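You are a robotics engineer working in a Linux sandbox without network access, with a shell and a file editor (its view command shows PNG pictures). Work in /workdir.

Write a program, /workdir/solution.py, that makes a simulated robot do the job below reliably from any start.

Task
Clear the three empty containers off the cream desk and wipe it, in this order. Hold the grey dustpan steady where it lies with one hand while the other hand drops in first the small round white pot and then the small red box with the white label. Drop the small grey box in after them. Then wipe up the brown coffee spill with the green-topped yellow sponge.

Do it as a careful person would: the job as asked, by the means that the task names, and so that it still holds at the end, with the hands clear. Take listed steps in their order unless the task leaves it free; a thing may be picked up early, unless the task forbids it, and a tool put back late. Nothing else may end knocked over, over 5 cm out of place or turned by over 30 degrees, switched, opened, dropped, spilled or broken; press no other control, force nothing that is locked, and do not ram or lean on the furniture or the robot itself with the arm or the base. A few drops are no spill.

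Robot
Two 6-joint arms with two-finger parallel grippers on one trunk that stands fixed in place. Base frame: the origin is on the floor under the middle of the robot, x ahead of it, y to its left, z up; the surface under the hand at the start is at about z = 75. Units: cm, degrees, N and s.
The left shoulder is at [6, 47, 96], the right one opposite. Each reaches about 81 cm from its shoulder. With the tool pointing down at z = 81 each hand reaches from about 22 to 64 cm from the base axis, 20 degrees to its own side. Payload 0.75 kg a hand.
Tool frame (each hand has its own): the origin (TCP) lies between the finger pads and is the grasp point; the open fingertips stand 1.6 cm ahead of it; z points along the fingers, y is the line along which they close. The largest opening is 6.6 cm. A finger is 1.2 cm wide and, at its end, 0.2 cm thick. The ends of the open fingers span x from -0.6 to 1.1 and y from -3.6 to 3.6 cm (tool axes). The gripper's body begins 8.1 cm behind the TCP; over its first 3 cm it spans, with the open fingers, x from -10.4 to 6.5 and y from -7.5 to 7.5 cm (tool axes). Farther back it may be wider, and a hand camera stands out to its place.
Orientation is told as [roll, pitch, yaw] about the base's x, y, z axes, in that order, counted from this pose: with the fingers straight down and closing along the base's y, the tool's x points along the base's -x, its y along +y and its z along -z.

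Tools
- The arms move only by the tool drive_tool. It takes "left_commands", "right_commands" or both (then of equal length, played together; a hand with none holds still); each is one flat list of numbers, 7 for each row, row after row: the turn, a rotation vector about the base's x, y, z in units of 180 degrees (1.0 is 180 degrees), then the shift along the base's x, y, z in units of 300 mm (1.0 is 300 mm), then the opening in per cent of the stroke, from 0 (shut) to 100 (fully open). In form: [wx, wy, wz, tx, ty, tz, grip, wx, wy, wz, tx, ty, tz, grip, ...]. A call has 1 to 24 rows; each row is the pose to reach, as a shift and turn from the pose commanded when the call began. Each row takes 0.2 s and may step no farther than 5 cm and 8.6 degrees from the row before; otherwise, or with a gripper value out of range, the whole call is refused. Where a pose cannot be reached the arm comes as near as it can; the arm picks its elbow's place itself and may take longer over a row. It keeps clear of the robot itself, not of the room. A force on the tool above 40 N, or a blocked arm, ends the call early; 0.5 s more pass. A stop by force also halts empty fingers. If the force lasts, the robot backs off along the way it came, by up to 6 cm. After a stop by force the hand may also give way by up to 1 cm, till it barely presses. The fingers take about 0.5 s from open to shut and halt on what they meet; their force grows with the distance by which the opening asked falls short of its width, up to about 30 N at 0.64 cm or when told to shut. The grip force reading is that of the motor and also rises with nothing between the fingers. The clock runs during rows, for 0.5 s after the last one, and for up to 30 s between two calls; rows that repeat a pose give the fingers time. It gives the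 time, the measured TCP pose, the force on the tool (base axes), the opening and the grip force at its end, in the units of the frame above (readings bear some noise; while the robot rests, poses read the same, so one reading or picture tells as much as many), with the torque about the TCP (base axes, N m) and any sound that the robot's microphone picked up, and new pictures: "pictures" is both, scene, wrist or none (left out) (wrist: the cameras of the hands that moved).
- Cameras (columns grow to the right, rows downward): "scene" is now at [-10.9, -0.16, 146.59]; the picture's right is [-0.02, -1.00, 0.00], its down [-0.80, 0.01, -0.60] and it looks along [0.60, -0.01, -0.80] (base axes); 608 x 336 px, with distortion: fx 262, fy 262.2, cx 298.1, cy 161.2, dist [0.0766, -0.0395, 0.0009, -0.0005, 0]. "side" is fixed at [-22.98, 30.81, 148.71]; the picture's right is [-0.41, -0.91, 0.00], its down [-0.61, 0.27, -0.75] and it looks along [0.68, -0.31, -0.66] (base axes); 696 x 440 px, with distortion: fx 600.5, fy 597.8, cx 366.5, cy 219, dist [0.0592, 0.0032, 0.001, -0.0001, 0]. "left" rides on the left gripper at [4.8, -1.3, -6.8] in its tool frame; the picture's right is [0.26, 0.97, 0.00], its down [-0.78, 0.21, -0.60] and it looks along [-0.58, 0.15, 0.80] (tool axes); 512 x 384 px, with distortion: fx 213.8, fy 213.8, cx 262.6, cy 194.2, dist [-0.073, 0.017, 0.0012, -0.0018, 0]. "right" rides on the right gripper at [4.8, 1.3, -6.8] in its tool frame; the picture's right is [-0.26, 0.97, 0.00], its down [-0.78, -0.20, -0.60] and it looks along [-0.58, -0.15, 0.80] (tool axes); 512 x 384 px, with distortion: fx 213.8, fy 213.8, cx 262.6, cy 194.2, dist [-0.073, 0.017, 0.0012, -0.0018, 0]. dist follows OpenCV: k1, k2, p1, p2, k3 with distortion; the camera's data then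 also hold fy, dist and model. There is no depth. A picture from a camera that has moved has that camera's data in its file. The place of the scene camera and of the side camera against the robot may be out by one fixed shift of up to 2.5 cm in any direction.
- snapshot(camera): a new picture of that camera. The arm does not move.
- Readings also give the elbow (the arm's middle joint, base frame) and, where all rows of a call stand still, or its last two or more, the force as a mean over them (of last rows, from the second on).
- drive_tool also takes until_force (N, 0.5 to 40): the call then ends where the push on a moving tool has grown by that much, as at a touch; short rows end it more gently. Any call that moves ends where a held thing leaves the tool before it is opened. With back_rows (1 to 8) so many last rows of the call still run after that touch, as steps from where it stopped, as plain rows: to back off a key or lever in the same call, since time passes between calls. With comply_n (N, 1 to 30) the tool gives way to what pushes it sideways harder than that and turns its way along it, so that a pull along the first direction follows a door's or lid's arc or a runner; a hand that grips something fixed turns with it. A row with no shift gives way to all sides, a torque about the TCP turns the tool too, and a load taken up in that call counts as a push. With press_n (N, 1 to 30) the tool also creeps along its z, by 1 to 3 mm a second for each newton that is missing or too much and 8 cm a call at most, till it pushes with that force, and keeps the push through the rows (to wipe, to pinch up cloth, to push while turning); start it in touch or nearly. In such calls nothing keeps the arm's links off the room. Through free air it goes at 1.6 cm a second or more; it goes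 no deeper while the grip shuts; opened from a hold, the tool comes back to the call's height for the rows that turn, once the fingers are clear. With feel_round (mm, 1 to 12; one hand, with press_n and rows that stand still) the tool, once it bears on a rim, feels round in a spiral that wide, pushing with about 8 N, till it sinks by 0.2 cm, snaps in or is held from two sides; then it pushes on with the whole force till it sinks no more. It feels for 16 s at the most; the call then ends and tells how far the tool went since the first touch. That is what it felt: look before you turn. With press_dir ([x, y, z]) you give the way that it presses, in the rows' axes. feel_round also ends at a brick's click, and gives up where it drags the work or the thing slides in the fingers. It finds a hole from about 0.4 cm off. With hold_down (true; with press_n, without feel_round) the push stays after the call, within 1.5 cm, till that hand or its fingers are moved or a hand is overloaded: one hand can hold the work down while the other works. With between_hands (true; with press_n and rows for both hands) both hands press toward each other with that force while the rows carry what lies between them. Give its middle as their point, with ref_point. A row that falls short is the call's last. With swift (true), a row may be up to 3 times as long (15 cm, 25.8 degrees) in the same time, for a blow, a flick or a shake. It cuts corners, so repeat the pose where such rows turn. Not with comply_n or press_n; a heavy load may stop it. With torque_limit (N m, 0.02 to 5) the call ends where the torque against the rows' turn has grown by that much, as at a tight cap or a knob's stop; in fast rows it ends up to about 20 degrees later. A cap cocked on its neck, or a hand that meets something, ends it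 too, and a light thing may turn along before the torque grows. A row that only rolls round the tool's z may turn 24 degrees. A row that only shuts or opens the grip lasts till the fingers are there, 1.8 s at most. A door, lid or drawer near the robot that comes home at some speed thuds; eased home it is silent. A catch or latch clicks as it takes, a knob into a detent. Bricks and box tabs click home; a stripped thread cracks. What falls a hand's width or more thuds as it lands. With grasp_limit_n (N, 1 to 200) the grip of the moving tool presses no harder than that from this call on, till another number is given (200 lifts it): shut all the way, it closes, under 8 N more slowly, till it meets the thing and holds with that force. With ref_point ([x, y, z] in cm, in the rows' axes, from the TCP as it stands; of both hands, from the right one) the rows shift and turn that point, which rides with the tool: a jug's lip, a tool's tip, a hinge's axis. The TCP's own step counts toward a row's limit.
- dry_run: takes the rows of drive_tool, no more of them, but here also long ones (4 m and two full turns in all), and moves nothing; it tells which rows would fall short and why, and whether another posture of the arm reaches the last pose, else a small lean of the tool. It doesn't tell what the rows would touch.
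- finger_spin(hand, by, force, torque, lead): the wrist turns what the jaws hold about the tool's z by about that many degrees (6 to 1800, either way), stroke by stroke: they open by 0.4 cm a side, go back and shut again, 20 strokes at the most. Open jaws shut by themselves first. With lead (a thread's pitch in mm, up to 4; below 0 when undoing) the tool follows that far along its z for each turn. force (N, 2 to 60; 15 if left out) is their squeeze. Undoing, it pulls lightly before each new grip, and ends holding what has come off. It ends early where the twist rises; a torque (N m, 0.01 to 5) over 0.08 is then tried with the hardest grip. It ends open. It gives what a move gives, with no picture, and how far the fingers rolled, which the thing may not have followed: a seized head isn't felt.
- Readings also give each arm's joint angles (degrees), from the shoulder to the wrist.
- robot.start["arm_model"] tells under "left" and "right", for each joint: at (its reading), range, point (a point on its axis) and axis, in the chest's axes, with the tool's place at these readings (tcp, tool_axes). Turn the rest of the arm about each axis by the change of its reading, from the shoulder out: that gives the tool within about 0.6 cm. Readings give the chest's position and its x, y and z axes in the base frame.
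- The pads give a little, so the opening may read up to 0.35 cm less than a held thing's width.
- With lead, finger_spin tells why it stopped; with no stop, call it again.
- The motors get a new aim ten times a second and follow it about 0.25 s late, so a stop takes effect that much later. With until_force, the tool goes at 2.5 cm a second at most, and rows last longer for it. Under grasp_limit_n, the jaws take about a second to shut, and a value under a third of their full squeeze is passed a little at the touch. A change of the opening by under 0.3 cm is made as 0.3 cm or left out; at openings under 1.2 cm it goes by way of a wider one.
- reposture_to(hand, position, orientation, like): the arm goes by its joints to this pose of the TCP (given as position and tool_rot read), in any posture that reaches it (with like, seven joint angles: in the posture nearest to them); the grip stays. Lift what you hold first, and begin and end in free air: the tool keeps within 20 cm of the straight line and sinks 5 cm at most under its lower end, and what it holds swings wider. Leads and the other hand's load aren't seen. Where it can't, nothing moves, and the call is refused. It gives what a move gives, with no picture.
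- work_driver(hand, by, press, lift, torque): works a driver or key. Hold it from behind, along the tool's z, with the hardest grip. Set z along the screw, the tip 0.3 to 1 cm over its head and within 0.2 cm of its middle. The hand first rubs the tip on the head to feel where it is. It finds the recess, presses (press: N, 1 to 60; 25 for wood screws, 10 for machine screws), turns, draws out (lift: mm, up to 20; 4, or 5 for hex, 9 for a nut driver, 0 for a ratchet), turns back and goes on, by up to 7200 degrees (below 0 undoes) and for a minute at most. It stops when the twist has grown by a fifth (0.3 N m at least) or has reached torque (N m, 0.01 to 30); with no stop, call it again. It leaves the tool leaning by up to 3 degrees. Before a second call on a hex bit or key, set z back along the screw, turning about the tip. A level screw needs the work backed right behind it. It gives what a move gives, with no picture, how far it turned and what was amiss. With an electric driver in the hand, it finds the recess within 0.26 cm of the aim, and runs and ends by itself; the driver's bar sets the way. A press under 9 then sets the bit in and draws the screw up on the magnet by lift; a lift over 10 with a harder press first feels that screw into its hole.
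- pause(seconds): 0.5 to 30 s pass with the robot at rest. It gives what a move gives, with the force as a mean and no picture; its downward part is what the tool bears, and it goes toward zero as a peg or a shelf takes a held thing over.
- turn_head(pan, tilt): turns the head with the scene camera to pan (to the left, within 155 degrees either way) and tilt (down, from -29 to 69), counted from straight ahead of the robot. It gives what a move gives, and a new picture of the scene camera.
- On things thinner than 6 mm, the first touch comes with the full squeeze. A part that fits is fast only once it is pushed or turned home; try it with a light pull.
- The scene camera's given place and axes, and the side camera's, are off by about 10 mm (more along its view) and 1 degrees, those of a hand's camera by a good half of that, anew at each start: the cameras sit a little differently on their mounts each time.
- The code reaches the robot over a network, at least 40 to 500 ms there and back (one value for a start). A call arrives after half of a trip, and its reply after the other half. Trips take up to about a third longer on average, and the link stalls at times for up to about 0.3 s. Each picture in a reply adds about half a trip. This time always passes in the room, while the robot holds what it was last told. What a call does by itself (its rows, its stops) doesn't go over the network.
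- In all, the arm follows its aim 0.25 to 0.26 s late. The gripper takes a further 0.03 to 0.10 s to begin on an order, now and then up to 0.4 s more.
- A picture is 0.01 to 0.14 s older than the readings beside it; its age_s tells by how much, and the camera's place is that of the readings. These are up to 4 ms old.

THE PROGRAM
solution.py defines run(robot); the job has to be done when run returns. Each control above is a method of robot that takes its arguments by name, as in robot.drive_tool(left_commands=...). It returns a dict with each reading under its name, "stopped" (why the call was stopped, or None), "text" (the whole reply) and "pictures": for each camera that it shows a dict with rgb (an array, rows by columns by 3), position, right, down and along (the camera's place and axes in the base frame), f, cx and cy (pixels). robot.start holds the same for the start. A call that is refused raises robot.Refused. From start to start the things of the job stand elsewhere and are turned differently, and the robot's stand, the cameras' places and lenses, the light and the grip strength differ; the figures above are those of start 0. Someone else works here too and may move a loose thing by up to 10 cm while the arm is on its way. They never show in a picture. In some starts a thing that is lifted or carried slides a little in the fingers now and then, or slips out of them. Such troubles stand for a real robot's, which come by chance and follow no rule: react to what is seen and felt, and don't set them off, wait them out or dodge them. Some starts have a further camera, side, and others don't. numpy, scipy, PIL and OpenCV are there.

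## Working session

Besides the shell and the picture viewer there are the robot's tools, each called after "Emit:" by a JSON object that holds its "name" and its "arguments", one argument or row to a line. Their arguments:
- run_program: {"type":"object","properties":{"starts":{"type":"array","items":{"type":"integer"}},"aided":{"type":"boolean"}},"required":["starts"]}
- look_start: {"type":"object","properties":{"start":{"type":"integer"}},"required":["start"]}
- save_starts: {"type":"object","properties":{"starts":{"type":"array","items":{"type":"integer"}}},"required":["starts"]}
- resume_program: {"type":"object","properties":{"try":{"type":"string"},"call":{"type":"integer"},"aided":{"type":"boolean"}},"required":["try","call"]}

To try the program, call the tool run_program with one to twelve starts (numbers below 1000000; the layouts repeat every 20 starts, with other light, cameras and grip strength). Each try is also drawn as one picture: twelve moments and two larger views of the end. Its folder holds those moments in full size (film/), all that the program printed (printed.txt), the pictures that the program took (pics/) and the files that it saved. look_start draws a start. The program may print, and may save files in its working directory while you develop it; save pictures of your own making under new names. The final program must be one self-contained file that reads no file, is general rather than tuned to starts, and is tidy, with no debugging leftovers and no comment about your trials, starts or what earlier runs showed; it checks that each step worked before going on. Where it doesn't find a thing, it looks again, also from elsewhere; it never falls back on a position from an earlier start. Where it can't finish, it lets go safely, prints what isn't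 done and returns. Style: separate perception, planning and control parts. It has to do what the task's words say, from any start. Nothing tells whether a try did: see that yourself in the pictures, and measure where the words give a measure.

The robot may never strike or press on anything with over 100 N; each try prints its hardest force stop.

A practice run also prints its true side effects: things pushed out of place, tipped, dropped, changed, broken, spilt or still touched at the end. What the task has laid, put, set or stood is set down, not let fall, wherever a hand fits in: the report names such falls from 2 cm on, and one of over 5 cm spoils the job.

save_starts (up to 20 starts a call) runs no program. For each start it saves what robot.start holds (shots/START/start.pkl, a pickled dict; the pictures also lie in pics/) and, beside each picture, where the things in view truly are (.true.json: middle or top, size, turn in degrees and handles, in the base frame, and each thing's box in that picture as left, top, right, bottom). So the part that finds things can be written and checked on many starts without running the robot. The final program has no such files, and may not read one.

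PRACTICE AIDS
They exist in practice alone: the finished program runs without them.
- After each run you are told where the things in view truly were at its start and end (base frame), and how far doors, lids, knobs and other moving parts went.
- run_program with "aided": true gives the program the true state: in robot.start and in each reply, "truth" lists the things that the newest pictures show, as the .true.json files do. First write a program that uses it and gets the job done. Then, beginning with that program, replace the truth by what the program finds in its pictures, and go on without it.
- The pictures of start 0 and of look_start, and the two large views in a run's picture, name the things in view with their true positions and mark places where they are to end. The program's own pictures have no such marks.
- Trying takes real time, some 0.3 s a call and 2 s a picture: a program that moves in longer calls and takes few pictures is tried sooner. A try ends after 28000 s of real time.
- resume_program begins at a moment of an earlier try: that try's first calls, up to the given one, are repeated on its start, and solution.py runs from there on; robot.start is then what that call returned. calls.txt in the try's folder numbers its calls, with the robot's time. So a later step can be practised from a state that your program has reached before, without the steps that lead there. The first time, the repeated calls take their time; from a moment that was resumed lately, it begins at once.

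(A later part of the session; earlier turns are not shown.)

```bash
cd /workdir; cat src/4_plan.py
```

```text
# ======================================================================================
# Planning
# ======================================================================================

SIDES = ("left", "right")
OTHER = dict(zip(SIDES, SIDES[::-1]))
LOOK_DISTANCES = (9.0, 4.5)             # how far short of a grip the hand stops to look
CARRY_LIFT = 9.0
TRAVEL_SAG = 2.0                        # how far the soft arm may hang below a route
FINGER_PLAY = 1.5                       # a thing's width plus this is the least useful opening
ARMS_APART = 2.0


class ArmModel:
    """Kinematics of one arm with the elbow up, and a cover of spheres for its links and gripper."""

    # (distance from the elbow, radius)
    FOREARM = np.array([(0, 5.3), (4, 4.6), (8, 3.6), (11, 2.9), (14, 2.9), (17, 2.9), (20, 3.2),
                        (23, 4.0), (26.5, 4.2), (30, 4.0)])
    # (x, y, z, radius) in the tool frame
    PALM = np.array([(x, y, -9.8, 2.1) for x in (-2.0, 2.0) for y in (-5.6, -2.8, 0, 2.8, 5.6)]
                    + [(0, 0, -13, 3.6), (0, 0, -16.5, 3.8), (-5, 0, -12.3, 2.4), (-8.6, 0, -11.3, 3.4)])
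    # (x, y beyond the finger's inner face, z, radius)
    FINGER = np.array([(0.25, 0.1, 1.15, 0.5), (0.25, 0.25, 0.3, 0.7), (0.15, 0.45, -0.8, 0.95),
                       (0.1, 0.75, -2.3, 1.3), (0, 1.1, -4.2, 1.7), (0, 1.2, -6.5, 1.9)])

    def __init__(self, side, start):
        model = start["arm_model"][side]
        points = np.array(model["point"]) + start["chest position"]
        self.side, self.shoulder = side, points[1]
        self.upper, self.fore = np.linalg.norm(points[3] - points[1]), np.linalg.norm(points[5] - points[3])
        self.hand = np.linalg.norm(np.array(model["tcp"]) - model["point"][5])
        rise, outward = points[3] - points[1], unit((points[5] - points[1])[:2])
        self.crook = np.degrees(np.arctan2(rise[:2] @ outward, rise[2])) - model["at"][1]
        self.lowest_rise = 90 - self.crook - model["range"][1][1]
        y = -1.3 if side == "left" else 1.3
        self.camera = np.array([(4.9, y, -7.2, 1.6), (4.3, y, -9.8, 2.2)])

    def _joints(self, tools):
        """Elbows, wrists, and the upper arm's rise in radians."""
        wrist = tools.p - self.hand * tools.R[..., 2]
        span = wrist - self.shoulder
        length = np.linalg.norm(span, axis=-1)
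        cosine = (self.upper ** 2 + length ** 2 - self.fore ** 2) / (2 * self.upper * length)
        rise = np.arcsin(span[..., 2] / length) + np.arccos(cosine.clip(-1, 1))
        upper = np.cos(rise)[..., None] * unit(span * [1, 1, 0]) + np.sin(rise)[..., None] * UP
        return self.shoulder + self.upper * upper, wrist, rise

    def slack(self, tools):
        """How far each pose is from the end of the arm's range: cm of reach, or eights of degrees."""
        elbow, wrist, rise = self._joints(tools)
        span, forearm = wrist - self.shoulder, unit(wrist - elbow)
        hinge = unit(np.cross(forearm, tools.R[..., 2]))

        def angle(a, b):
            return np.degrees(np.arccos((a * b).sum(axis=-1).clip(-1, 1)))

        pitch = angle(forearm, tools.R[..., 2])
        spare = [np.degrees(rise) - self.lowest_rise, pitch - 12, 124 - pitch,
                 100 - angle(hinge, unit(np.cross(UP, span))), 160 - angle(hinge, tools.R[..., 1])]
        return np.min([self.upper + self.fore - 0.3 - np.linalg.norm(span, axis=-1),
                       np.linalg.norm(span[..., :2], axis=-1) - 12, np.min(spare, axis=0) / 8], axis=0)

    def spheres(self, tools, opening):
        """Centres (poses, spheres, 3) and radii of the cover; the fingers' come last."""
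        elbow, wrist, _ = self._joints(tools)
        upper, side = elbow - self.shoulder, unit(np.cross(UP, wrist - self.shoulder))
        crook = np.radians(self.crook)
        bend = np.cos(crook) * (np.cos(crook) * upper - np.sin(crook) * np.cross(side, upper))
        spread = (np.asarray(opening)[..., None] / 2 * tools.R[..., 1])[..., None, :]
        rigid = np.vstack([self.PALM, self.camera])
        centres = [self.shoulder + np.linspace(0.2, 1, 7)[:, None] * bend[..., None, :],
                   elbow[..., None, :] + self.FOREARM[:, :1] / 30 * (wrist - elbow)[..., None, :],
                   tools.outward(rigid[:, :3]),
                   *(tools.outward(self.FINGER[:, :3] * [1, sign, 1]) + sign * spread for sign in (1, -1))]
        radii = np.r_[np.full(6, 3.0), 5.0, self.FOREARM[:, 1], rigid[:, 3], self.FINGER[:, 3], self.FINGER[:, 3]]
        return np.concatenate(centres, axis=-2), radii

    def coordinates(self, tools):
        """Poses as distance and bearing from the shoulder, height, yaw from that bearing, tilt, lean."""
        reach = tools.p - self.shoulder
        yaw, pitch, lean = Rotation.from_matrix(tools.R @ FINGERS_DOWN).as_euler("ZYX", True).T
        return columns(np.linalg.norm(reach[..., :2], axis=-1), heading(reach), tools.p[..., 2],
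                       wrap(yaw - heading(reach)), -pitch, lean)

    def poses(self, coordinates):
        distance, bearing, z, yaw, tilt, lean = np.asarray(coordinates, float).T
        place = rotated(turn("z", bearing), columns(distance, 0, z)) + self.shoulder * [1, 1, 0]
        return Pose(place, tool_axes(bearing + yaw, tilt, lean))

    def strain(self, tools):
        """A cost for postures far from the one in which the hand works best."""
        _, _, _, yaw, tilt, lean = self.coordinates(tools).T
        return (yaw / 70) ** 2 + 2 * (yaw / 100) ** 6 + ((tilt - 8) / 28) ** 2 + (lean / 30) ** 2


def sphere_gaps(centres, radii, other_centres, other_radii):
    """For each of many covers of spheres, the gap to one other cover."""
    apart = (cdist(centres.reshape(-1, 3), other_centres) - other_radii).min(axis=1)
    return (apart.reshape(centres.shape[:-1]) - radii).min(axis=-1)


def crowding(gaps, comfortable=2.0):
    """A cost that grows as a gap closes, and is infinite once it has."""
    return np.where(gaps > 0, 3.0 * (1 - gaps / comfortable).clip(0) ** 2, np.inf)


@dataclass(frozen=True)
class Solid:
    """A box to keep `margin` away from; `rounding` widens it into an upright cylinder."""
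    pose: Pose
    half: np.ndarray
    margin: float
    rounding: float = 0.0

    @staticmethod
    def spanning(frame, xs, ys, zs, margin, rounding=0.0):
        spans = np.array([xs, ys, zs], float)
        middle = Pose(frame.outward(spans.mean(axis=1)), frame.R)
        return Solid(middle, np.ptp(spans, axis=1) / 2, margin, rounding)

    def distance(self, points):
        x, y, z = np.moveaxis(abs(self.pose.inward(points)) - self.half, -1, 0)
        level = np.hypot(x.clip(0), y.clip(0)) + np.maximum(x, y).clip(max=0) - self.rounding
        return np.hypot(level.clip(0), z.clip(0)) + np.maximum(level, z).clip(max=0) - self.margin

    def gaps(self, centres, radii):
        """For each of many covers of spheres, the gap to this solid; those far off aren't looked into."""
        middles, spread = centres.mean(axis=0), np.linalg.norm(np.ptp(centres, axis=0), axis=-1)
        near = self.distance(middles) - radii - spread < 6
        return (self.distance(centres[:, near]) - radii[near]).min(axis=1, initial=6.0)


# Fixed furniture as x, y and z spans, measured from the desk's near left corner.
FURNITURE = {
    "instruments": ((9, 70), (17, 70), (0, 33)),
    "tray on the instruments": ((22, 70), (17, 70), (33, 40)),
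    "keyboard": ((45.5, 58), (-41, -3), (0, 1.8)),
    "shelf post": ((42.5, 45), (-46, -43.5), (0, 55)),
    "mouse": ((41, 52), (-57, -50), (0, 4)),
    "computer": ((25.3, 66), (-79, -62.4), (0, 35.3)),
    "shelf": ((39.5, 70), (-61, 15), (38.5, 65)),
}
ROBOT_TABLE = Solid.spanning(Pose.flat(0, 0, 0), (-40, 17.5), (-70, 70), (-20, 8.3), 0.0)


def solids_of(name, shape, frame):
    length, width, height = shape.size
    if name == BOTTLE:
        return [Solid.spanning(frame, (0, 0), (0, 0), zs, 1.0, radius)
                for zs, radius in (((0, 12), 3.75), ((12, 18), 2.8), ((18, 24), 5.0))]
    if name == PAN:
        slope = np.degrees(np.arctan2(PAN_WALL_HEIGHT, PAN_LIP - PAN_WALL_KINK))
        taper = frame @ Pose(np.array([PAN_WALL_KINK, 0, PAN_WALL_HEIGHT]), turn("y", slope))
        walls = [Solid.spanning(frame, (PAN_BACK, PAN_BACK + 1.3), (-PAN_HALF_WIDTH, PAN_HALF_WIDTH),
                                (0, PAN_WALL_HEIGHT), 0.4)]
        for sign in (1, -1):
            ys = (sign * (PAN_HALF_WIDTH - 0.3), sign * PAN_HALF_WIDTH)
            walls += [Solid.spanning(frame, (PAN_BACK, PAN_WALL_KINK), ys, (0, PAN_WALL_HEIGHT), 0.4),
                      Solid.spanning(taper, (0, 16.8), ys, (-5, 0), 0.4)]
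        return walls + [Solid.spanning(frame, (-PAN_LIP, PAN_BACK), (-1.1, 1.1), (3.1, 6.3), 0.3)]
    if not shape.period:
        return [Solid.spanning(frame, (0, 0), (0, 0), (0, height), 0.3, width / 2)]
    return [Solid.spanning(frame, (-length / 2, length / 2), (-width / 2, width / 2), (0, height), 0.3)]


def underside(shape):
    """Points round the rim of a shape's bottom."""
    length, width, _ = shape.size
    if not shape.period:
        return rings((width / 2, 0))[::2]
    xs, ys = (np.linspace(-side / 2, side / 2, int(side / 1.8) + 2) for side in (length, width))
    return np.array([(x, y, 0) for x in xs for y in ys if x in xs[[0, -1]] or y in ys[[0, -1]]])


class Space:
    """The free space round one arm."""

    def __init__(self, arm, calibration, solids, other_arm=None):
        self.arm, self.calibration, self.solids, self.other_arm = arm, calibration, solids, other_arm

    def slack(self, tools):
        return self.arm.slack(self.calibration.as_read(self.arm.side, tools))

    def cover(self, tools, opening, load=None):
        """The spheres of the arm and of the points (tool frame) that it carries."""
        centres, radii = self.arm.spheres(tools, opening)
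        if load is None:
            return centres, radii
        return np.concatenate([centres, tools.outward(load)], axis=1), np.r_[radii, np.full(load.shape[-2], 0.2)]

    def gaps(self, tools, opening, load=None):
        """For each pose, the room (cm) that is left: in reach, over the desk, to each obstacle."""
        read = self.calibration.as_read(self.arm.side, tools)
        as_read, own = self.arm.spheres(read, FULL_OPENING)
        centres, radii = self.cover(tools, opening, load)
        hand, palm = slice(12, len(own)), slice(12, len(own) - 2 * len(self.arm.FINGER))
        gaps = [self.arm.slack(read), (centres[:, palm, 2] - radii[palm]).min(axis=1) - DESK_Z - 0.7,
                2 * np.minimum(*(ROBOT_TABLE.gaps(c[:, hand], own[hand]) for c in (centres, as_read)))]
        gaps += [solid.gaps(centres, radii) for solid in self.solids]
        if self.other_arm is not None:
            gaps.append(sphere_gaps(centres, radii, *self.other_arm) - ARMS_APART)
        return np.stack(gaps, axis=1)

    def costs(self, paths, opening, load=None):
        """For a stack of paths: how cramped and awkward each is; infinite where it can't be taken."""
        costs = np.full(len(paths), np.inf)
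        reached = self.slack(paths[:, -1]) > 0
        if reached.any():
            paths, opening = paths[reached], np.broadcast_to(opening, len(reached))[reached]
            load = load[reached] if np.ndim(load) == 3 else load
            gaps = np.min([self.gaps(paths[:, k], opening, load) for k in range(paths.p.shape[1])], axis=0)
            costs[reached] = crowding(gaps).sum(axis=1) + self.arm.strain(paths[:, -1])
        return costs

    def route(self, start, goal, opening, load=None):
        """Closely spaced poses from start to goal that keep clear even if the arm sags; or None."""
        ends = np.array([self.arm.coordinates(start), self.arm.coordinates(goal)])
        per_step = np.array([2.5, 2.5, 2.5, 5.0, 5.0, 5.0])
        lifts = [np.outer(ends[:, 2].max() + extra - ends[:, 2], [0, 0, 1, 0, 0, 0]) for extra in (0, 3, 6, 10)]
        swerves = np.random.default_rng(0).uniform([-18, -14, 0, 0, -15, 0], [3, 14, 22, 0, 15, 0], (240, 2, 6))
        for detour in [0.0, *lifts, *(swerves * np.linspace(0.2, 1, len(swerves))[:, None, None])]:
            corners = [ends[0], *(ends + detour), ends[1]]
            legs = [np.linspace(a, b, int(np.ceil(abs((b - a) / per_step).max())) + 1)[1:]
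                    for a, b in zip(corners, corners[1:])]
            tools = self.arm.poses(np.vstack([ends[0], *legs]))
            gaps = np.minimum(*(self.gaps(tools.shifted(-sag * UP), opening, load) for sag in (0, TRAVEL_SAG)))
            wanted = np.r_[0.0, 0.0, np.full(gaps.shape[1] - 2, 1.0)]
            for end in (0, -1):
                away = np.linalg.norm(tools.p - tools.p[end], axis=1)[:, None]
                wanted = np.minimum(wanted, gaps[end] - 0.3 + 0.15 * away)
            if (gaps >= wanted).all():
                return tools
        return None


# ---- Ways to grip ----------------------------------------------------------------------

@dataclass(frozen=True)
class Grasp:
    """A way to grip a thing, or a stack of ways."""
    path: Pose                          # tool poses in the thing's frame: two to look from, then to the grip
    held: Pose                          # the thing in the tool frame, once the fingers have squared it up
    width: np.ndarray                   # the opening then
    opening: np.ndarray                 # the opening on the way in
    cost: np.ndarray

    @staticmethod
    def entering(poses, squared, width, opening, cost):
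        back = unit(UP - poses[0].R[..., 2])
        path = Pose.stack([poses[0].shifted(distance * back) for distance in LOOK_DISTANCES] + poses)
        return Grasp(path, squared.inverse(), *columns(width, opening, cost).T)

    def __getitem__(self, index):
        return Grasp(self.path[index], self.held[index], self.width[index], self.opening[index], self.cost[index])

    def __len__(self):
        return len(self.cost)


def now_and_then(rng, count, chance, low, high):
    """Random numbers, most of them zero."""
    return rng.uniform(low, high, count) * (rng.random(count) < chance)


def container_grasps(shape, rng, count=1500):
    """Grips across a container's sides, with the fingertips just clear of the desk."""
    length, width, height = shape.size
    tilt = rng.uniform(-12, 52, count)
    skew, lean, along, across = (now_and_then(rng, count, chance * bool(shape.period), -most, most)
                                 for chance, most in ((0.4, 16), (0.2, 20), (0.4, 1.0), (0.15, 1.0)))
    quarter = rng.integers(4, size=count) if length < 5.3 else 2 * rng.integers(2, size=count)
    yaw = 90.0 * quarter if shape.period else rng.uniform(0, 360, count)
    side, extent = np.where(quarter % 2, length, width), np.where(quarter % 2, width, length)
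    along, across = along * (extent / 2 - 1.3).clip(0), across * (FULL_OPENING - 1.2 - side) / 2
    narrow = (rng.random(count) < 0.3) & (side < 4.2) & (across == 0)

    def tool(yaw_turned, leaning, sideways, opening):
        R = turn("z", yaw_turned) @ turn("x", leaning) @ tool_axes(0, tilt)
        p = rotated(turn("z", yaw), columns(along, sideways, 0)) - R @ [0.25, 0, TIP_AHEAD - min(1.4, 0.45 * height)]
        lowest = (R[:, 2] @ (FINGERTIP * [1, 0, 1]).T).min(axis=1) - abs(R[:, 2, 1]) * opening / 2
        p[:, 2] = max(0.35, height - 3.4) - lowest
        return Pose(p, R)

    opening = np.where(narrow | (abs(lean) > 8) & (across == 0), side + FINGER_PLAY, FULL_OPENING).clip(max=FULL_OPENING)
    cost = (abs(skew) / 7 + abs(lean) / 5 + 0.7 * abs(along) + 2 * abs(across) + (side - 4.2).clip(0)
            + 1.2 * (opening < FULL_OPENING))
    return Grasp.entering([tool(yaw + skew, lean, across, opening)], tool(yaw, 0 * lean, 0, 0), side, opening, cost)


def handle_grasps():
    x, yaw, tilt, lean = np.array(list(itertools.product(
        (-8.5, -11.5, -14.5), (0, 180), (-25, -12, 0, 15, 30, 45), (-40, -25, -12, 0, 12, 25, 40)))).T
    R = turn("z", yaw) @ turn("x", lean) @ tool_axes(0, tilt)
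    tools = Pose(columns(x, 0, handle_height(x)) - R @ [0.2, 0, 0], R)
    return Grasp.entering([tools], tools, 2.2, FULL_OPENING, ((x + 11) / 5) ** 2 + (lean / 25) ** 2)


def sponge_grasps(shape):
    """The sponge is all but as wide as the open hand. So one finger goes down beside it first,
    the hand leaning, and nudges it along while the hand rights itself and the other finger comes down."""
    _, width, height = shape.size
    yaw, side, tilt, rest = np.array(list(itertools.product((0, 180), (1, -1), (0, 10, 20, 32), (0, 6)))).T

    def tool(out, z, lean):
        R = turn("z", yaw) @ turn("x", -side * np.maximum(lean, rest)) @ tool_axes(0, tilt)
        tip = rotated(turn("z", yaw), columns(np.tan(np.radians(tilt)), side * (width / 2 + out), z - rest / 20))
        return Pose(tip - rotated(R, columns(0.25, side * FULL_OPENING / 2, TIP_AHEAD)), R)

    bite = height - 0.9
    poses = [tool(*step) for step in ((0.7, bite, 15), (0.1, bite, 15), (-0.4, bite, 15), (-0.6, bite, 12),
                                      (-0.8, bite, 9), (-1.0, bite, 6), (-1.15, bite - 0.1, 3),
                                      (-1.25, bite - 0.3, 0), (-1.25, 1.2, 0))]
    return Grasp.entering(poses, tool((FULL_OPENING - width) / 2, 1.2, 0), width, FULL_OPENING, rest / 4)


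@dataclass(frozen=True)
class Transfer:
    """A way to get a container into the dustpan, or a stack of ways."""
    grasp: Grasp
    spot: Pose                          # the container as it is let go, in the dustpan's frame
    cost: np.ndarray

    def __getitem__(self, index):
        return Transfer(self.grasp[index], self.spot[index], self.cost[index])

    def __len__(self):
        return len(self.cost)

    def release(self, pan):
        return pan @ self.spot @ self.grasp.held.inverse()


@dataclass(frozen=True)
class Plan:
    """Which hand moves the next container and how; and how the other hand holds the dustpan."""
    picker: str
    transfer: Transfer
    hold: Grasp = None                  # None: the other hand stays as it is
    hold_late: bool = False             # there's room for the hold only once the container is lifted
    cost: float = 0.0


class Planner:
    """Chooses where to look from, how to grip, and where to let go."""

    def __init__(self, arms, calibration, world):
        self.arms, self.calibration, self.world = arms, calibration, world
        self.rng = np.random.default_rng(0)

    def space(self, side, other_tool=None, without=()):
        """The room for an arm, the other arm's tool being at a pose, with some things left out."""
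        world, solids = self.world, []
        if world.corner is not None:
            solids += [Solid.spanning(Pose.flat(*world.corner, 0), *spans, 1.5) for spans in FURNITURE.values()]
        for name, thing in world.things.items():
            if name not in without:
                solids += solids_of(name, thing.shape, thing.pose)
            elif name == PAN:
                solids += solids_of(name, thing.shape, thing.pose)[:-1]
        other = None if other_tool is None else self.arms[OTHER[side]].spheres(other_tool, 4.0)
        return Space(self.arms[side], self.calibration, solids, other)

    def parking(self, side):
        """High up and drawn in, out of the head camera's way."""
        return self.arms[side].poses((19, -50, 113, 0, 0, 0) if side == "left" else (22, 32, 112, 0, 0, 0))

    @staticmethod
    def viewpoint(space, point, distance, twist=0.0):
        """A tool pose whose camera has a point in clear view, about `distance` ahead of the TCP."""
        yaw, tilt, angle, farther = np.array(list(itertools.product(
            range(-60, 61, 15), (-12, 0, 15, 30, 45), (12, 20, 32), (0, 3, 6)))).T
        R = tool_axes(heading(point - space.arm.shoulder) + yaw, tilt)
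        rays = rotated(turn("y", -angle), columns(0, 0, distance + farther + 7))
        tools = Pose(point - rotated(R, space.arm.camera[0, :3] + rays), R)
        costs = space.costs(Pose.stack([tools.shifted(-(TRAVEL_SAG + 2) * UP), tools]), FULL_OPENING)
        costs += ((yaw - twist) / 20) ** 2 + ((angle - 12) / 12) ** 2 + farther / 3
        return tools[costs.argmin()] if np.isfinite(costs.min()) else None

    @staticmethod
    def rated(space, thing, grasps):
        """The possible ones among some grasps, with their full cost, the best first."""
        paths = thing.pose @ grasps.path
        stops = [paths[:, -1].shifted(CARRY_LIFT * UP)] + [paths[:, k] for k in range(paths.p.shape[1])]
        costs = grasps.cost + space.costs(Pose.stack(stops), grasps.opening)
        return replace(grasps, cost=costs)[np.argsort(costs)[:np.isfinite(costs).sum()]]

    def transfers(self, side, other_tool, name, count=3000):
        """Good ways to get a container into the dustpan, each to another spot; the best first."""
        thing, pan, rng = self.world.things[name], self.world.things[PAN].pose, self.rng
        space = self.space(side, other_tool, (name,))
        grasps = self.rated(space, thing, container_grasps(thing.shape, rng))
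        if not len(grasps):
            return None
        many, rim, height = 12 * count, underside(thing.shape), thing.shape.size[2]
        chances = np.exp((grasps.cost[0] - grasps.cost) / 2)
        grasps = grasps[rng.choice(len(grasps), many, p=chances / chances.sum())]
        spots = rng.uniform((-2, -10.5, 0), (9.5, 10.5, 0), (many, 3))
        aim = heading(pan.outward(spots) - space.arm.shoulder) - pan.yaw + rng.normal(0, 28, many)
        extra_tilt = now_and_then(rng, many, 0.5, -8, 32 if height < 2.5 else 8)
        R = turn("ZYZ", columns(aim, -extra_tilt, -heading(-grasps.held.R[:, 0])))
        spots[:, 2] = 0.5 + now_and_then(rng, many, 0.5, 0, 3) - (R[:, 2] @ rim.T).min(axis=1)
        fall = spots[:, 2] + height / 2 * (R[:, 2, 2] - 1)
        costs = (grasps.cost + (1.0 if height < 2.5 else 2.0) * fall + 3 * (fall > 1.7)
                 + (spots[:, 0] - 6).clip(0) ** 2 / 5)
        ways = Transfer(grasps, Pose(spots + PAN_FLOOR * UP, R), costs)
        ways = ways[np.flatnonzero((space.slack(ways.release(pan)) > 0) & (fall < 3.8))[:count]]
        if not len(ways):
            return None
        tools = ways.release(pan)
        costs = ways.cost + space.costs(Pose.stack([tools.shifted(lift * UP) for lift in (CARRY_LIFT, 3, 0)]),
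                                        ways.grasp.width + FINGER_PLAY, ways.grasp.held.outward(rim))
        order = np.argsort(costs)[:np.isfinite(costs).sum()]
        cells = np.c_[ways.spot.p[order, :2] / 1.5, ways.spot.p[order, 2] / 2, ways.spot.yaw[order] / 60].round()
        order = order[np.sort(np.unique(cells, axis=0, return_index=True)[1])[:90]]
        return replace(ways, cost=costs)[order] if len(order) else None

    def _release_cover(self, side, name, ways, lift=0.0):
        tools = ways.release(self.world.things[PAN].pose).shifted(lift * UP)
        load = ways.grasp.held.outward(underside(self.world.things[name].shape))
        return self.space(side).cover(tools, ways.grasp.width + FINGER_PLAY, load)

    def _clashes(self, side, name, ways, later_name, later_ways):
        """For each spot of one container, the cost that it adds to each way of a later one."""
        cover = self._release_cover(side, later_name, later_ways)
        spots = self.world.things[PAN].pose @ ways.spot
        shape = self.world.things[name].shape
        return np.array([crowding(solids_of(name, shape, Pose.flat(*p[:2], yaw, DESK_Z + PAN_FLOOR))[0].gaps(*cover))
                         for p, yaw in zip(spots.p, spots.yaw)])

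    def _ways_with_room_for_last(self, picker, names):
        """Ways for the first containers, with the cost for each choice of their spots, all following."""
        ways = [self.transfers(picker, None, name) for name in names]
        if any(way is None for way in ways):
            return None, None
        axes = [tuple(k for k in range(len(names)) if k != own) for own in range(len(names))]
        table = sum(np.expand_dims(way.cost, axis) for way, axis in zip(ways, axes))
        if len(names) == 2:
            table = table + self._clashes(picker, names[0], ways[0], names[1], ways[1])
        if GREY_BOX in self.world.unseen:
            return ways, table
        own, other = (self.transfers(side, None, GREY_BOX) for side in (picker, OTHER[picker]))
        last = np.full(table.shape, 40.0 if other is None else other.cost[0] + 2)
        if own is not None:
            clashes = sum(np.expand_dims(self._clashes(picker, name, way, GREY_BOX, own), axis)
                          for name, way, axis in zip(names, ways, axes))
            last = np.minimum(last, (own.cost + clashes).min(axis=-1))
        return ways, table + last

    def with_pan_held(self, names, holding=None):
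        """The plan for the first of these containers, chosen so that the others can follow.

        `holding` is the side and tool pose of a hand that holds the dustpan already.
        """
        pan, plans = self.world.things[PAN], []
        for holder in SIDES if holding is None else holding[:1]:
            picker = OTHER[holder]
            holds = self.rated(self.space(holder, None, (PAN,)), pan, handle_grasps())[:80]
            ways, table = self._ways_with_room_for_last(picker, names) if len(holds) else (None, None)
            if ways is None:
                continue
            releasing = [[self._release_cover(picker, name, way, lift) for lift in (0, CARRY_LIFT)]
                         for name, way in zip(names, ways)]
            picking = [[self.arms[picker].spheres(self.world.things[name].pose @ way.grasp.path[:, k], FULL_OPENING)
                        for k in (0, -1)] for name, way in zip(names, ways)]
            for hold in holds if holding is None else [None]:
                tool = holding[1] if hold is None else pan.pose @ hold.path[-1]
                cover = self.arms[holder].spheres(tool, 3.0)
                for late in (False, True) if holding is None else (False,):
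                    total = table + (0.0 if hold is None else hold.cost + 25 * late)
                    for k in range(len(names)):
                        covers = releasing[k] + ([] if late else picking[k])
                        gaps = np.min([sphere_gaps(*c, *cover) for c in covers], axis=0) - ARMS_APART
                        total = total + crowding(gaps, 4.0).reshape(-1, *[1] * (len(names) - 1 - k))
                    best = np.unravel_index(total.argmin(), total.shape)
                    if np.isfinite(total[best]):
                        plans.append(Plan(picker, ways[0][best[0]], hold, late, total[best]))
        return min(plans, key=lambda plan: plan.cost, default=None)

    def with_either_hand(self, name):
        ways = {side: self.transfers(side, self.parking(OTHER[side]), name) for side in SIDES}
        plans = [Plan(side, way[0], cost=way.cost[0]) for side, way in ways.items() if way is not None]
        return min(plans, key=lambda plan: plan.cost, default=None)

    def sponge_grasp(self, side):
        """The best grasp of the sponge, if any. It is better nudged outward: the arm sags as it draws in."""
        sponge = self.world.things[SPONGE]
        grasps = sponge_grasps(sponge.shape)
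        paths = sponge.pose @ grasps.path
        inward = unit(paths.p[:, 2] - paths.p[:, 4]) @ unit((sponge.pose.p - self.arms[side].shoulder) * [1, 1, 0])
        grasps = self.rated(self.space(side, self.parking(OTHER[side]), (SPONGE,)), sponge,
                            replace(grasps, cost=grasps.cost + 8 * (inward + 0.1).clip(0)))
        return grasps[0] if len(grasps) else None

    def strokes(self, space, held, stain, level):
        """Lanes across a stain, from near to far: each a stack of tool poses on an arc about the shoulder."""
        offsets = stain - space.arm.shoulder
        distances, bearings = np.linalg.norm(offsets[:, :2], axis=1), heading(offsets)
        middle, spread = (distances.max() + distances.min()) / 2, max(np.ptp(distances) / 2 - 2.0, 1.0)
        per_cm = np.degrees(1 / middle)
        span = np.arange(bearings.min() - 4.5 * per_cm, bearings.max() + 4.5 * per_cm, per_cm)
        load, lanes = held.outward(underside(self.world.things[SPONGE].shape)), []
        for distance in middle + spread * np.array([-1.0, 0.0, 1.0]):
            places = space.arm.poses(columns(distance, span, level, 0, 0, 0)).p
            arc = Pose(places, turn("z", span - heading(-held.R[0]))) @ held.inverse()
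            clear = np.isfinite(space.costs(Pose.stack([arc.shifted(4 * UP), arc]), 4.0, load))
            runs = [list(run) for free, run in itertools.groupby(range(len(arc)), clear.__getitem__) if free]
            if max(map(len, runs), default=0) >= 6:
                lanes.append(arc[max(runs, key=len)])
        return lanes
```

```bash
cd /workdir; cat dev/exp2_base.py; cat dev/e6.py; cat dev/t_plan.py; cat dev/util.py; ls runs runs/006_start0
```

```text
import pickle
LOG=[]
class X:
    def __init__(s,robot):
        s.r=robot; s.last=robot.start; s.grip={'left':100,'right':100}; LOG.append(('start',robot.start,None))
        s.cmd={h:s.read(h) for h in s.grip}
    def read(s,h):
        return Pose(np.array(s.last[h+'_position']),turn('xyz',s.last[h+'_tool_rot'])@FINGERS_DOWN)
    def note(s,r,tag,h):
        s.last=r; LOG.append((tag,r,(h,s.cmd[h].p,s.cmd[h].R)))
    def cmdto(s,h,goal,grip=None,step=3.0,hold=0,tag='',pictures='none',**kw):
        c=s.cmd[h]; d=goal.p-c.p; w=turn_between(c.R,goal.R)
        if grip is not None: s.grip[h]=grip
        n=int(min(24-hold,max(1,np.ceil(max(np.linalg.norm(d)/step,np.degrees(np.linalg.norm(w))/7)))))
        rows=[]
        for i in list(range(1,n+1))+[n]*hold:
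            rows+=[*(w*i/n/np.pi),*(d*i/n/30),s.grip[h]]
        r=s.r.drive_tool(**{h+'_commands':[float(v) for v in rows]},pictures=pictures,**kw)
        s.cmd[h]=goal; s.last=r
        if r['stopped']: print('STOPPED',r['stopped']); s.cmd[h]=s.read(h)
        s.note(r,tag,h); return r
    def show(s,h,goal,tag=''):
        a=s.read(h); r=s.last
        print(tag,h,'goal',np.round(goal.p,1),'err',np.round(a.p-goal.p,2),np.round(np.degrees(turn_between(goal.R,a.R)),1),'lag',np.round(a.p-s.cmd[h].p,2),'F',r[h+'_force'],'op',r[h+'_opening'],r[h+'_grip_force'],'t',r['t'])
    def fix(s,h,goal,n=2,tol=0.1,gain=1.0,**kw):
        for i in range(n):
            a=s.read(h)
            if np.linalg.norm(a.p-goal.p)<tol: break
            s.cmdto(h,Pose(s.cmd[h].p+gain*(goal.p-a.p),turn_by(gain*turn_between(a.R,goal.R))@s.cmd[h].R),**kw); s.show(h,goal,' fix')
    def go(s,h,goal,n=2,tol=.1,**kw):
        s.cmdto(h,goal,**kw); s.show(h,goal,'go'); s.fix(h,goal,n,tol)
    def by(s,h,d,**kw):
        g=s.read(h).shifted(np.array(d,float)); r=s.cmdto(h,s.cmd[h].shifted(np.array(d,float)),**kw); s.show(h,g,'by'); return r
    def snap(s,c,tag=''):
        r=s.r.snapshot(camera=c); LOG.append((tag,r,None)); return r
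    def save(s):
        pickle.dump(LOG,open('log.pkl','wb'))
def truth(r,name):
    for t in r.get('truth',[]):
        if t['name']==name and t['centre'][2]<110: return t
MOUNT_L=Pose(np.array([4.76,-1.29,-6.78]),Rotation.from_matrix(np.array([[.256,.967,0],[-.776,.206,-.597],[-.577,.153,.802]]).T).as_matrix())
E0=MOUNT_L@Pose.small([-.81,.26,-.05,*np.radians([-.5,-2.2,2.7])])@Pose(MOUNT_L.p+[-.617,-.956,-.02],MOUNT_L.R).inverse()
import re
def run(robot):
    s=robot.start
    for h,y,cases in (('left',8,[(0,0,0,76.9),(-77,0,0,76.9),(-77,22,0,76.9),(-77,0,-10,77.2),(-77,0,-20,77.4),(-90,0,0,76.9),(-90,0,0,79),(-90,0,0,81),(-90,0,0,83),(-90,0,0,85),(-90,0,0,87),(0,30,0,76.9),(0,30,0,80),(0,30,0,84)]),('right',-14,[(0,0,0,80),(0,15,0,80),(0,30,0,80),(0,45,0,80),(90,0,0,76.9)])):
        c=Pose(np.array(s[h+'_position']),turn('xyz',s[h+'_tool_rot'])@FINGERS_DOWN)
        for yaw,tilt,lean,z in cases:
          for grip in ((100,70) if yaw==-77 else (100,)):
            R=tool_axes(yaw,tilt,lean); w=turn_between(c.R,R)/np.pi; rows=[]
            xs=[36]+list(np.arange(32,12,-1.0))
            for x in xs: rows+=[*w,*((np.array([x,y,z])-c.p)/30),grip]
            r=robot.dry_run(**{h+'_commands':[float(v) for v in rows]})
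            m=re.search(r'row (\d+): (.*?); short by ([\d.]+) cm',r['text'])
            print(h,yaw,tilt,lean,z,grip,'x limit',(xs[int(m[1])-1]+float(m[3]),m[2][-12:]) if m else r['text'][:80])
    print(r)
import sys,time; sys.path.insert(0,'/workdir/dev')
from t_scene import *
for f in ('2_calib','3_world','4_plan'): exec(open(f'/workdir/src/{f}.py').read())
def setup(s):
    d,T=load(s); A=alltruth(T); o=offs(T)
    arms={h:ArmModel(h,d) for h in SIDES}; cal=Calibration({h:arms[h].shoulder for h in SIDES}); w=World()
    w.corner=o+[24.5,35.4]
    for n in NM: w.place(Sighting(n,SHAPES[n][0],truthpose(A[NM[n]]),None))
    w.place(Sighting(BOTTLE,SHAPES[BOTTLE][0],Pose.flat(*(o+[40.2,44]),0),None))
    w.spill=np.array([[*(o+[36.9,26.8]+[3*np.cos(a),3*np.sin(a)]),75] for a in np.arange(0,6.3,.3)])
    return w,Planner(arms,cal,w)
def desc(P,h,pose): return np.round(P.arms[h].coordinates(pose)[[0,3,4,5]]).astype(int)
def rl(r): return '!!!NOROUTE' if r is None else len(r)
def one(s):
    w,P=setup(s); holding=None; pan=w.things[PAN].pose; cur={h:P.parking(h) for h in SIDES}; out=f'{s}'
    for i,n in enumerate(CONTAINERS):
        t0=time.time()
        if i==2: cur[OTHER[k]]=P.parking(OTHER[k])
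        pl=P.with_pan_held(CONTAINERS[i:2],holding) if i<2 else P.with_either_hand(n)
        if pl is None and holding and i<2: out+=' regrip'; pl=P.with_pan_held(CONTAINERS[i:2])
        if pl is None: out+=f'\n   {n} !!!NO WAY'; continue
        k=pl.picker; h=OTHER[k]
        if i==2 and k!=k0: cur[h]=P.parking(h)
        k0=k
        if pl.hold is not None:
            ht=pan@pl.hold.path[-1]; holding=(h,ht)
            out+=f' hold {h} {desc(P,h,ht)} x{pl.hold.path[-1].p[0]:.0f} c{pl.hold.cost:.1f} total {pl.cost:.0f} {"LATE" if pl.hold_late else ""} r{rl(P.space(h,P.parking(k)).route(P.parking(h),pan@pl.hold.path[0],6.6))}'
            cur[h]=P.parking(h) if pl.hold_late else ht
        g=pl.transfer.grasp; th=w.things[n]; path=th.pose@g.path; rel=pl.transfer.release(pan)
        r1=P.space(k,cur[h]).route(cur[k],path[0],6.6); r2=P.space(k,cur[h],(n,)).route(path[-1].shifted(9*UP),rel.shifted(9*UP),4,g.held.outward(underside(th.shape)))
        pp=pan@pl.transfer.spot; cur[k]=rel.shifted(9*UP)
        out+=f'\n   {n[:3]} {k[0]} c{g.cost:.1f}+{pl.transfer.cost-g.cost:.1f} {desc(P,k,path[-1])} op{g.opening:.1f} -> {desc(P,k,rel)} {pl.transfer.spot.p.round(1)} {rl(r1)} {rl(r2)} t{time.time()-t0:.0f}'
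        w.place(replace(th,pose=Pose.flat(*pp.p[:2],pp.yaw,75.3))); w.cleared.add(n)
        if pl.hold_late: holding=None
    g=P.sponge_grasp('left')
    if g is None: return out+' !!!NO SPONGE'
    sp=w.things[SPONGE]; path=sp.pose@g.path
    L=P.strokes(P.space('left',P.parking('right'),(SPONGE,)),g.held,w.spill,74.6)
    b=heading(w.spill.mean(0)-P.arms['left'].shoulder)
    return out+f" | spo c{g.cost:.1f} {desc(P,'left',path[-1])} {rl(P.space('left',P.parking('right')).route(cur['left'],path[0],6.6))} {[int(round(np.radians(heading(l[i].p-P.arms['left'].shoulder)-b)*40)) for l in L for i in(0,-1)]}"
if __name__=='__main__':
    from multiprocessing import Pool
    with Pool(2) as p:
        for o in p.imap(one,[int(a) for a in sys.argv[1:]] or sorted(int(x) for x in os.listdir('shots'))): print(o)
import pickle,json,glob,os
import numpy as np, cv2
from scipy.spatial.transform import Rotation as Rot
def camR(p): return np.array([p['right'],p['down'],p['along']],float)
def K(p): return np.array([[p['f'],0,p['cx']],[0,p.get('fy',p['f']),p['cy']],[0,0,1.]])
def proj(p,X,R=None,C=None):
    R=camR(p) if R is None else R; C=np.array(p['position']) if C is None else C
    Xc=(np.atleast_2d(X)-C)@R.T
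    return cv2.projectPoints(Xc,np.zeros(3),np.zeros(3),K(p),np.array(p['dist'],float))[0][:,0]
def corners(t):
    if 'corners' in t and 'size' not in t:
        c=np.array(t['corners'])[:,:2]
        return np.array([[*q,z] for q in c for z in (75,t['top_z'])])
    s=np.array(t['size'])/2; R=Rot.from_euler('z',t['yaw'],degrees=True).as_matrix()
    return np.array([np.array(t['centre'])+R@(s*[a,b,c]) for a in(-1,1) for b in(-1,1) for c in(-1,1)])
def load(s):
    d=pickle.load(open(f'/workdir/shots/{s}/start.pkl','rb'))
    T={c:{t['name']:t for t in json.load(open(f'/workdir/shots/{s}/pics/000_{c}.true.json'))['things'] if not(t['name']=='spare parts box' and t['centre'][2]>100)} for c in d['pictures']}
    return d,T
from scipy.optimize import least_squares
def refine(p,T,trans=True):
    """camera corrected from the true boxes' middles"""
    X=[];U=[]
    for n,t in T.items():
        if 'box' not in t or t['centre'][2]>100 or n not in('tablet pot','spare parts box','washer box','sponge','short stack pump power switch','short stack detector power switch','degasser power switch'): continue
        b=t['box']
        if b[0]<2 or b[1]<2 or b[2]>p['rgb'].shape[1]-2 or b[3]>p['rgb'].shape[0]-2: continue
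        X.append(t['centre']);U.append([(b[0]+b[2])/2-.5,(b[1]+b[3])/2-.5])
    X=np.array(X);U=np.array(U);R0=camR(p);C0=np.array(p['position'])
    def f(v):
        return np.r_[(proj(p,X,R0@Rot.from_rotvec(v[:3]).as_matrix().T,C0+v[3:])-U).ravel(),v[:3]/0.017*0.7,v[3:]/1.5*0.7]
    v=least_squares(f,np.zeros(6),loss='soft_l1').x
    q=dict(p); R=R0@Rot.from_rotvec(v[:3]).as_matrix().T
    q['right'],q['down'],q['along']=R; q['position']=C0+v[3:]
    return q,v
def ortho(p,z,x0,x1,y0,y1,s=8,grid=10,off=(0,0)):
    xs=np.arange(x1,x0,-1/s);ys=np.arange(y1,y0,-1/s)
    X,Y=np.meshgrid(xs,ys,indexing='ij')
    uv=proj(p,np.c_[X.ravel()+off[0],Y.ravel()+off[1],np.full(X.size,z)]).reshape(*X.shape,2).astype(np.float32)
    im=cv2.remap(p['rgb'][:,:,::-1].copy(),uv[...,0],uv[...,1],cv2.INTER_CUBIC)
    if grid:
        for x in range(int(np.ceil(x0/grid))*grid,int(x1)+1,grid):
            r=int((x1-x)*s); im[min(r,len(im)-1),::3]=(255,255,0); cv2.putText(im,str(x),(2,r-2),0,.4,(255,255,0),1)
        for y in range(int(np.ceil(y0/grid))*grid,int(y1)+1,grid):
            c=int((y1-y)*s); im[::3,min(c,im.shape[1]-1)]=(255,255,0); cv2.putText(im,str(y),(c+2,12),0,.4,(255,255,0),1)
    return im
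def offs(T):
    for c in T:
        if 'alcohol spray bottle' in T[c]: return np.array(T[c]['alcohol spray bottle']['centre'][:2])-[40.2,43.5]
runs:
002_start0
003_start0
004_start0
005_start0
006_start0
008_start5

runs/006_start0:
calls.txt
film
film.png
log.pkl
pics
printed.txt
solution.py
```

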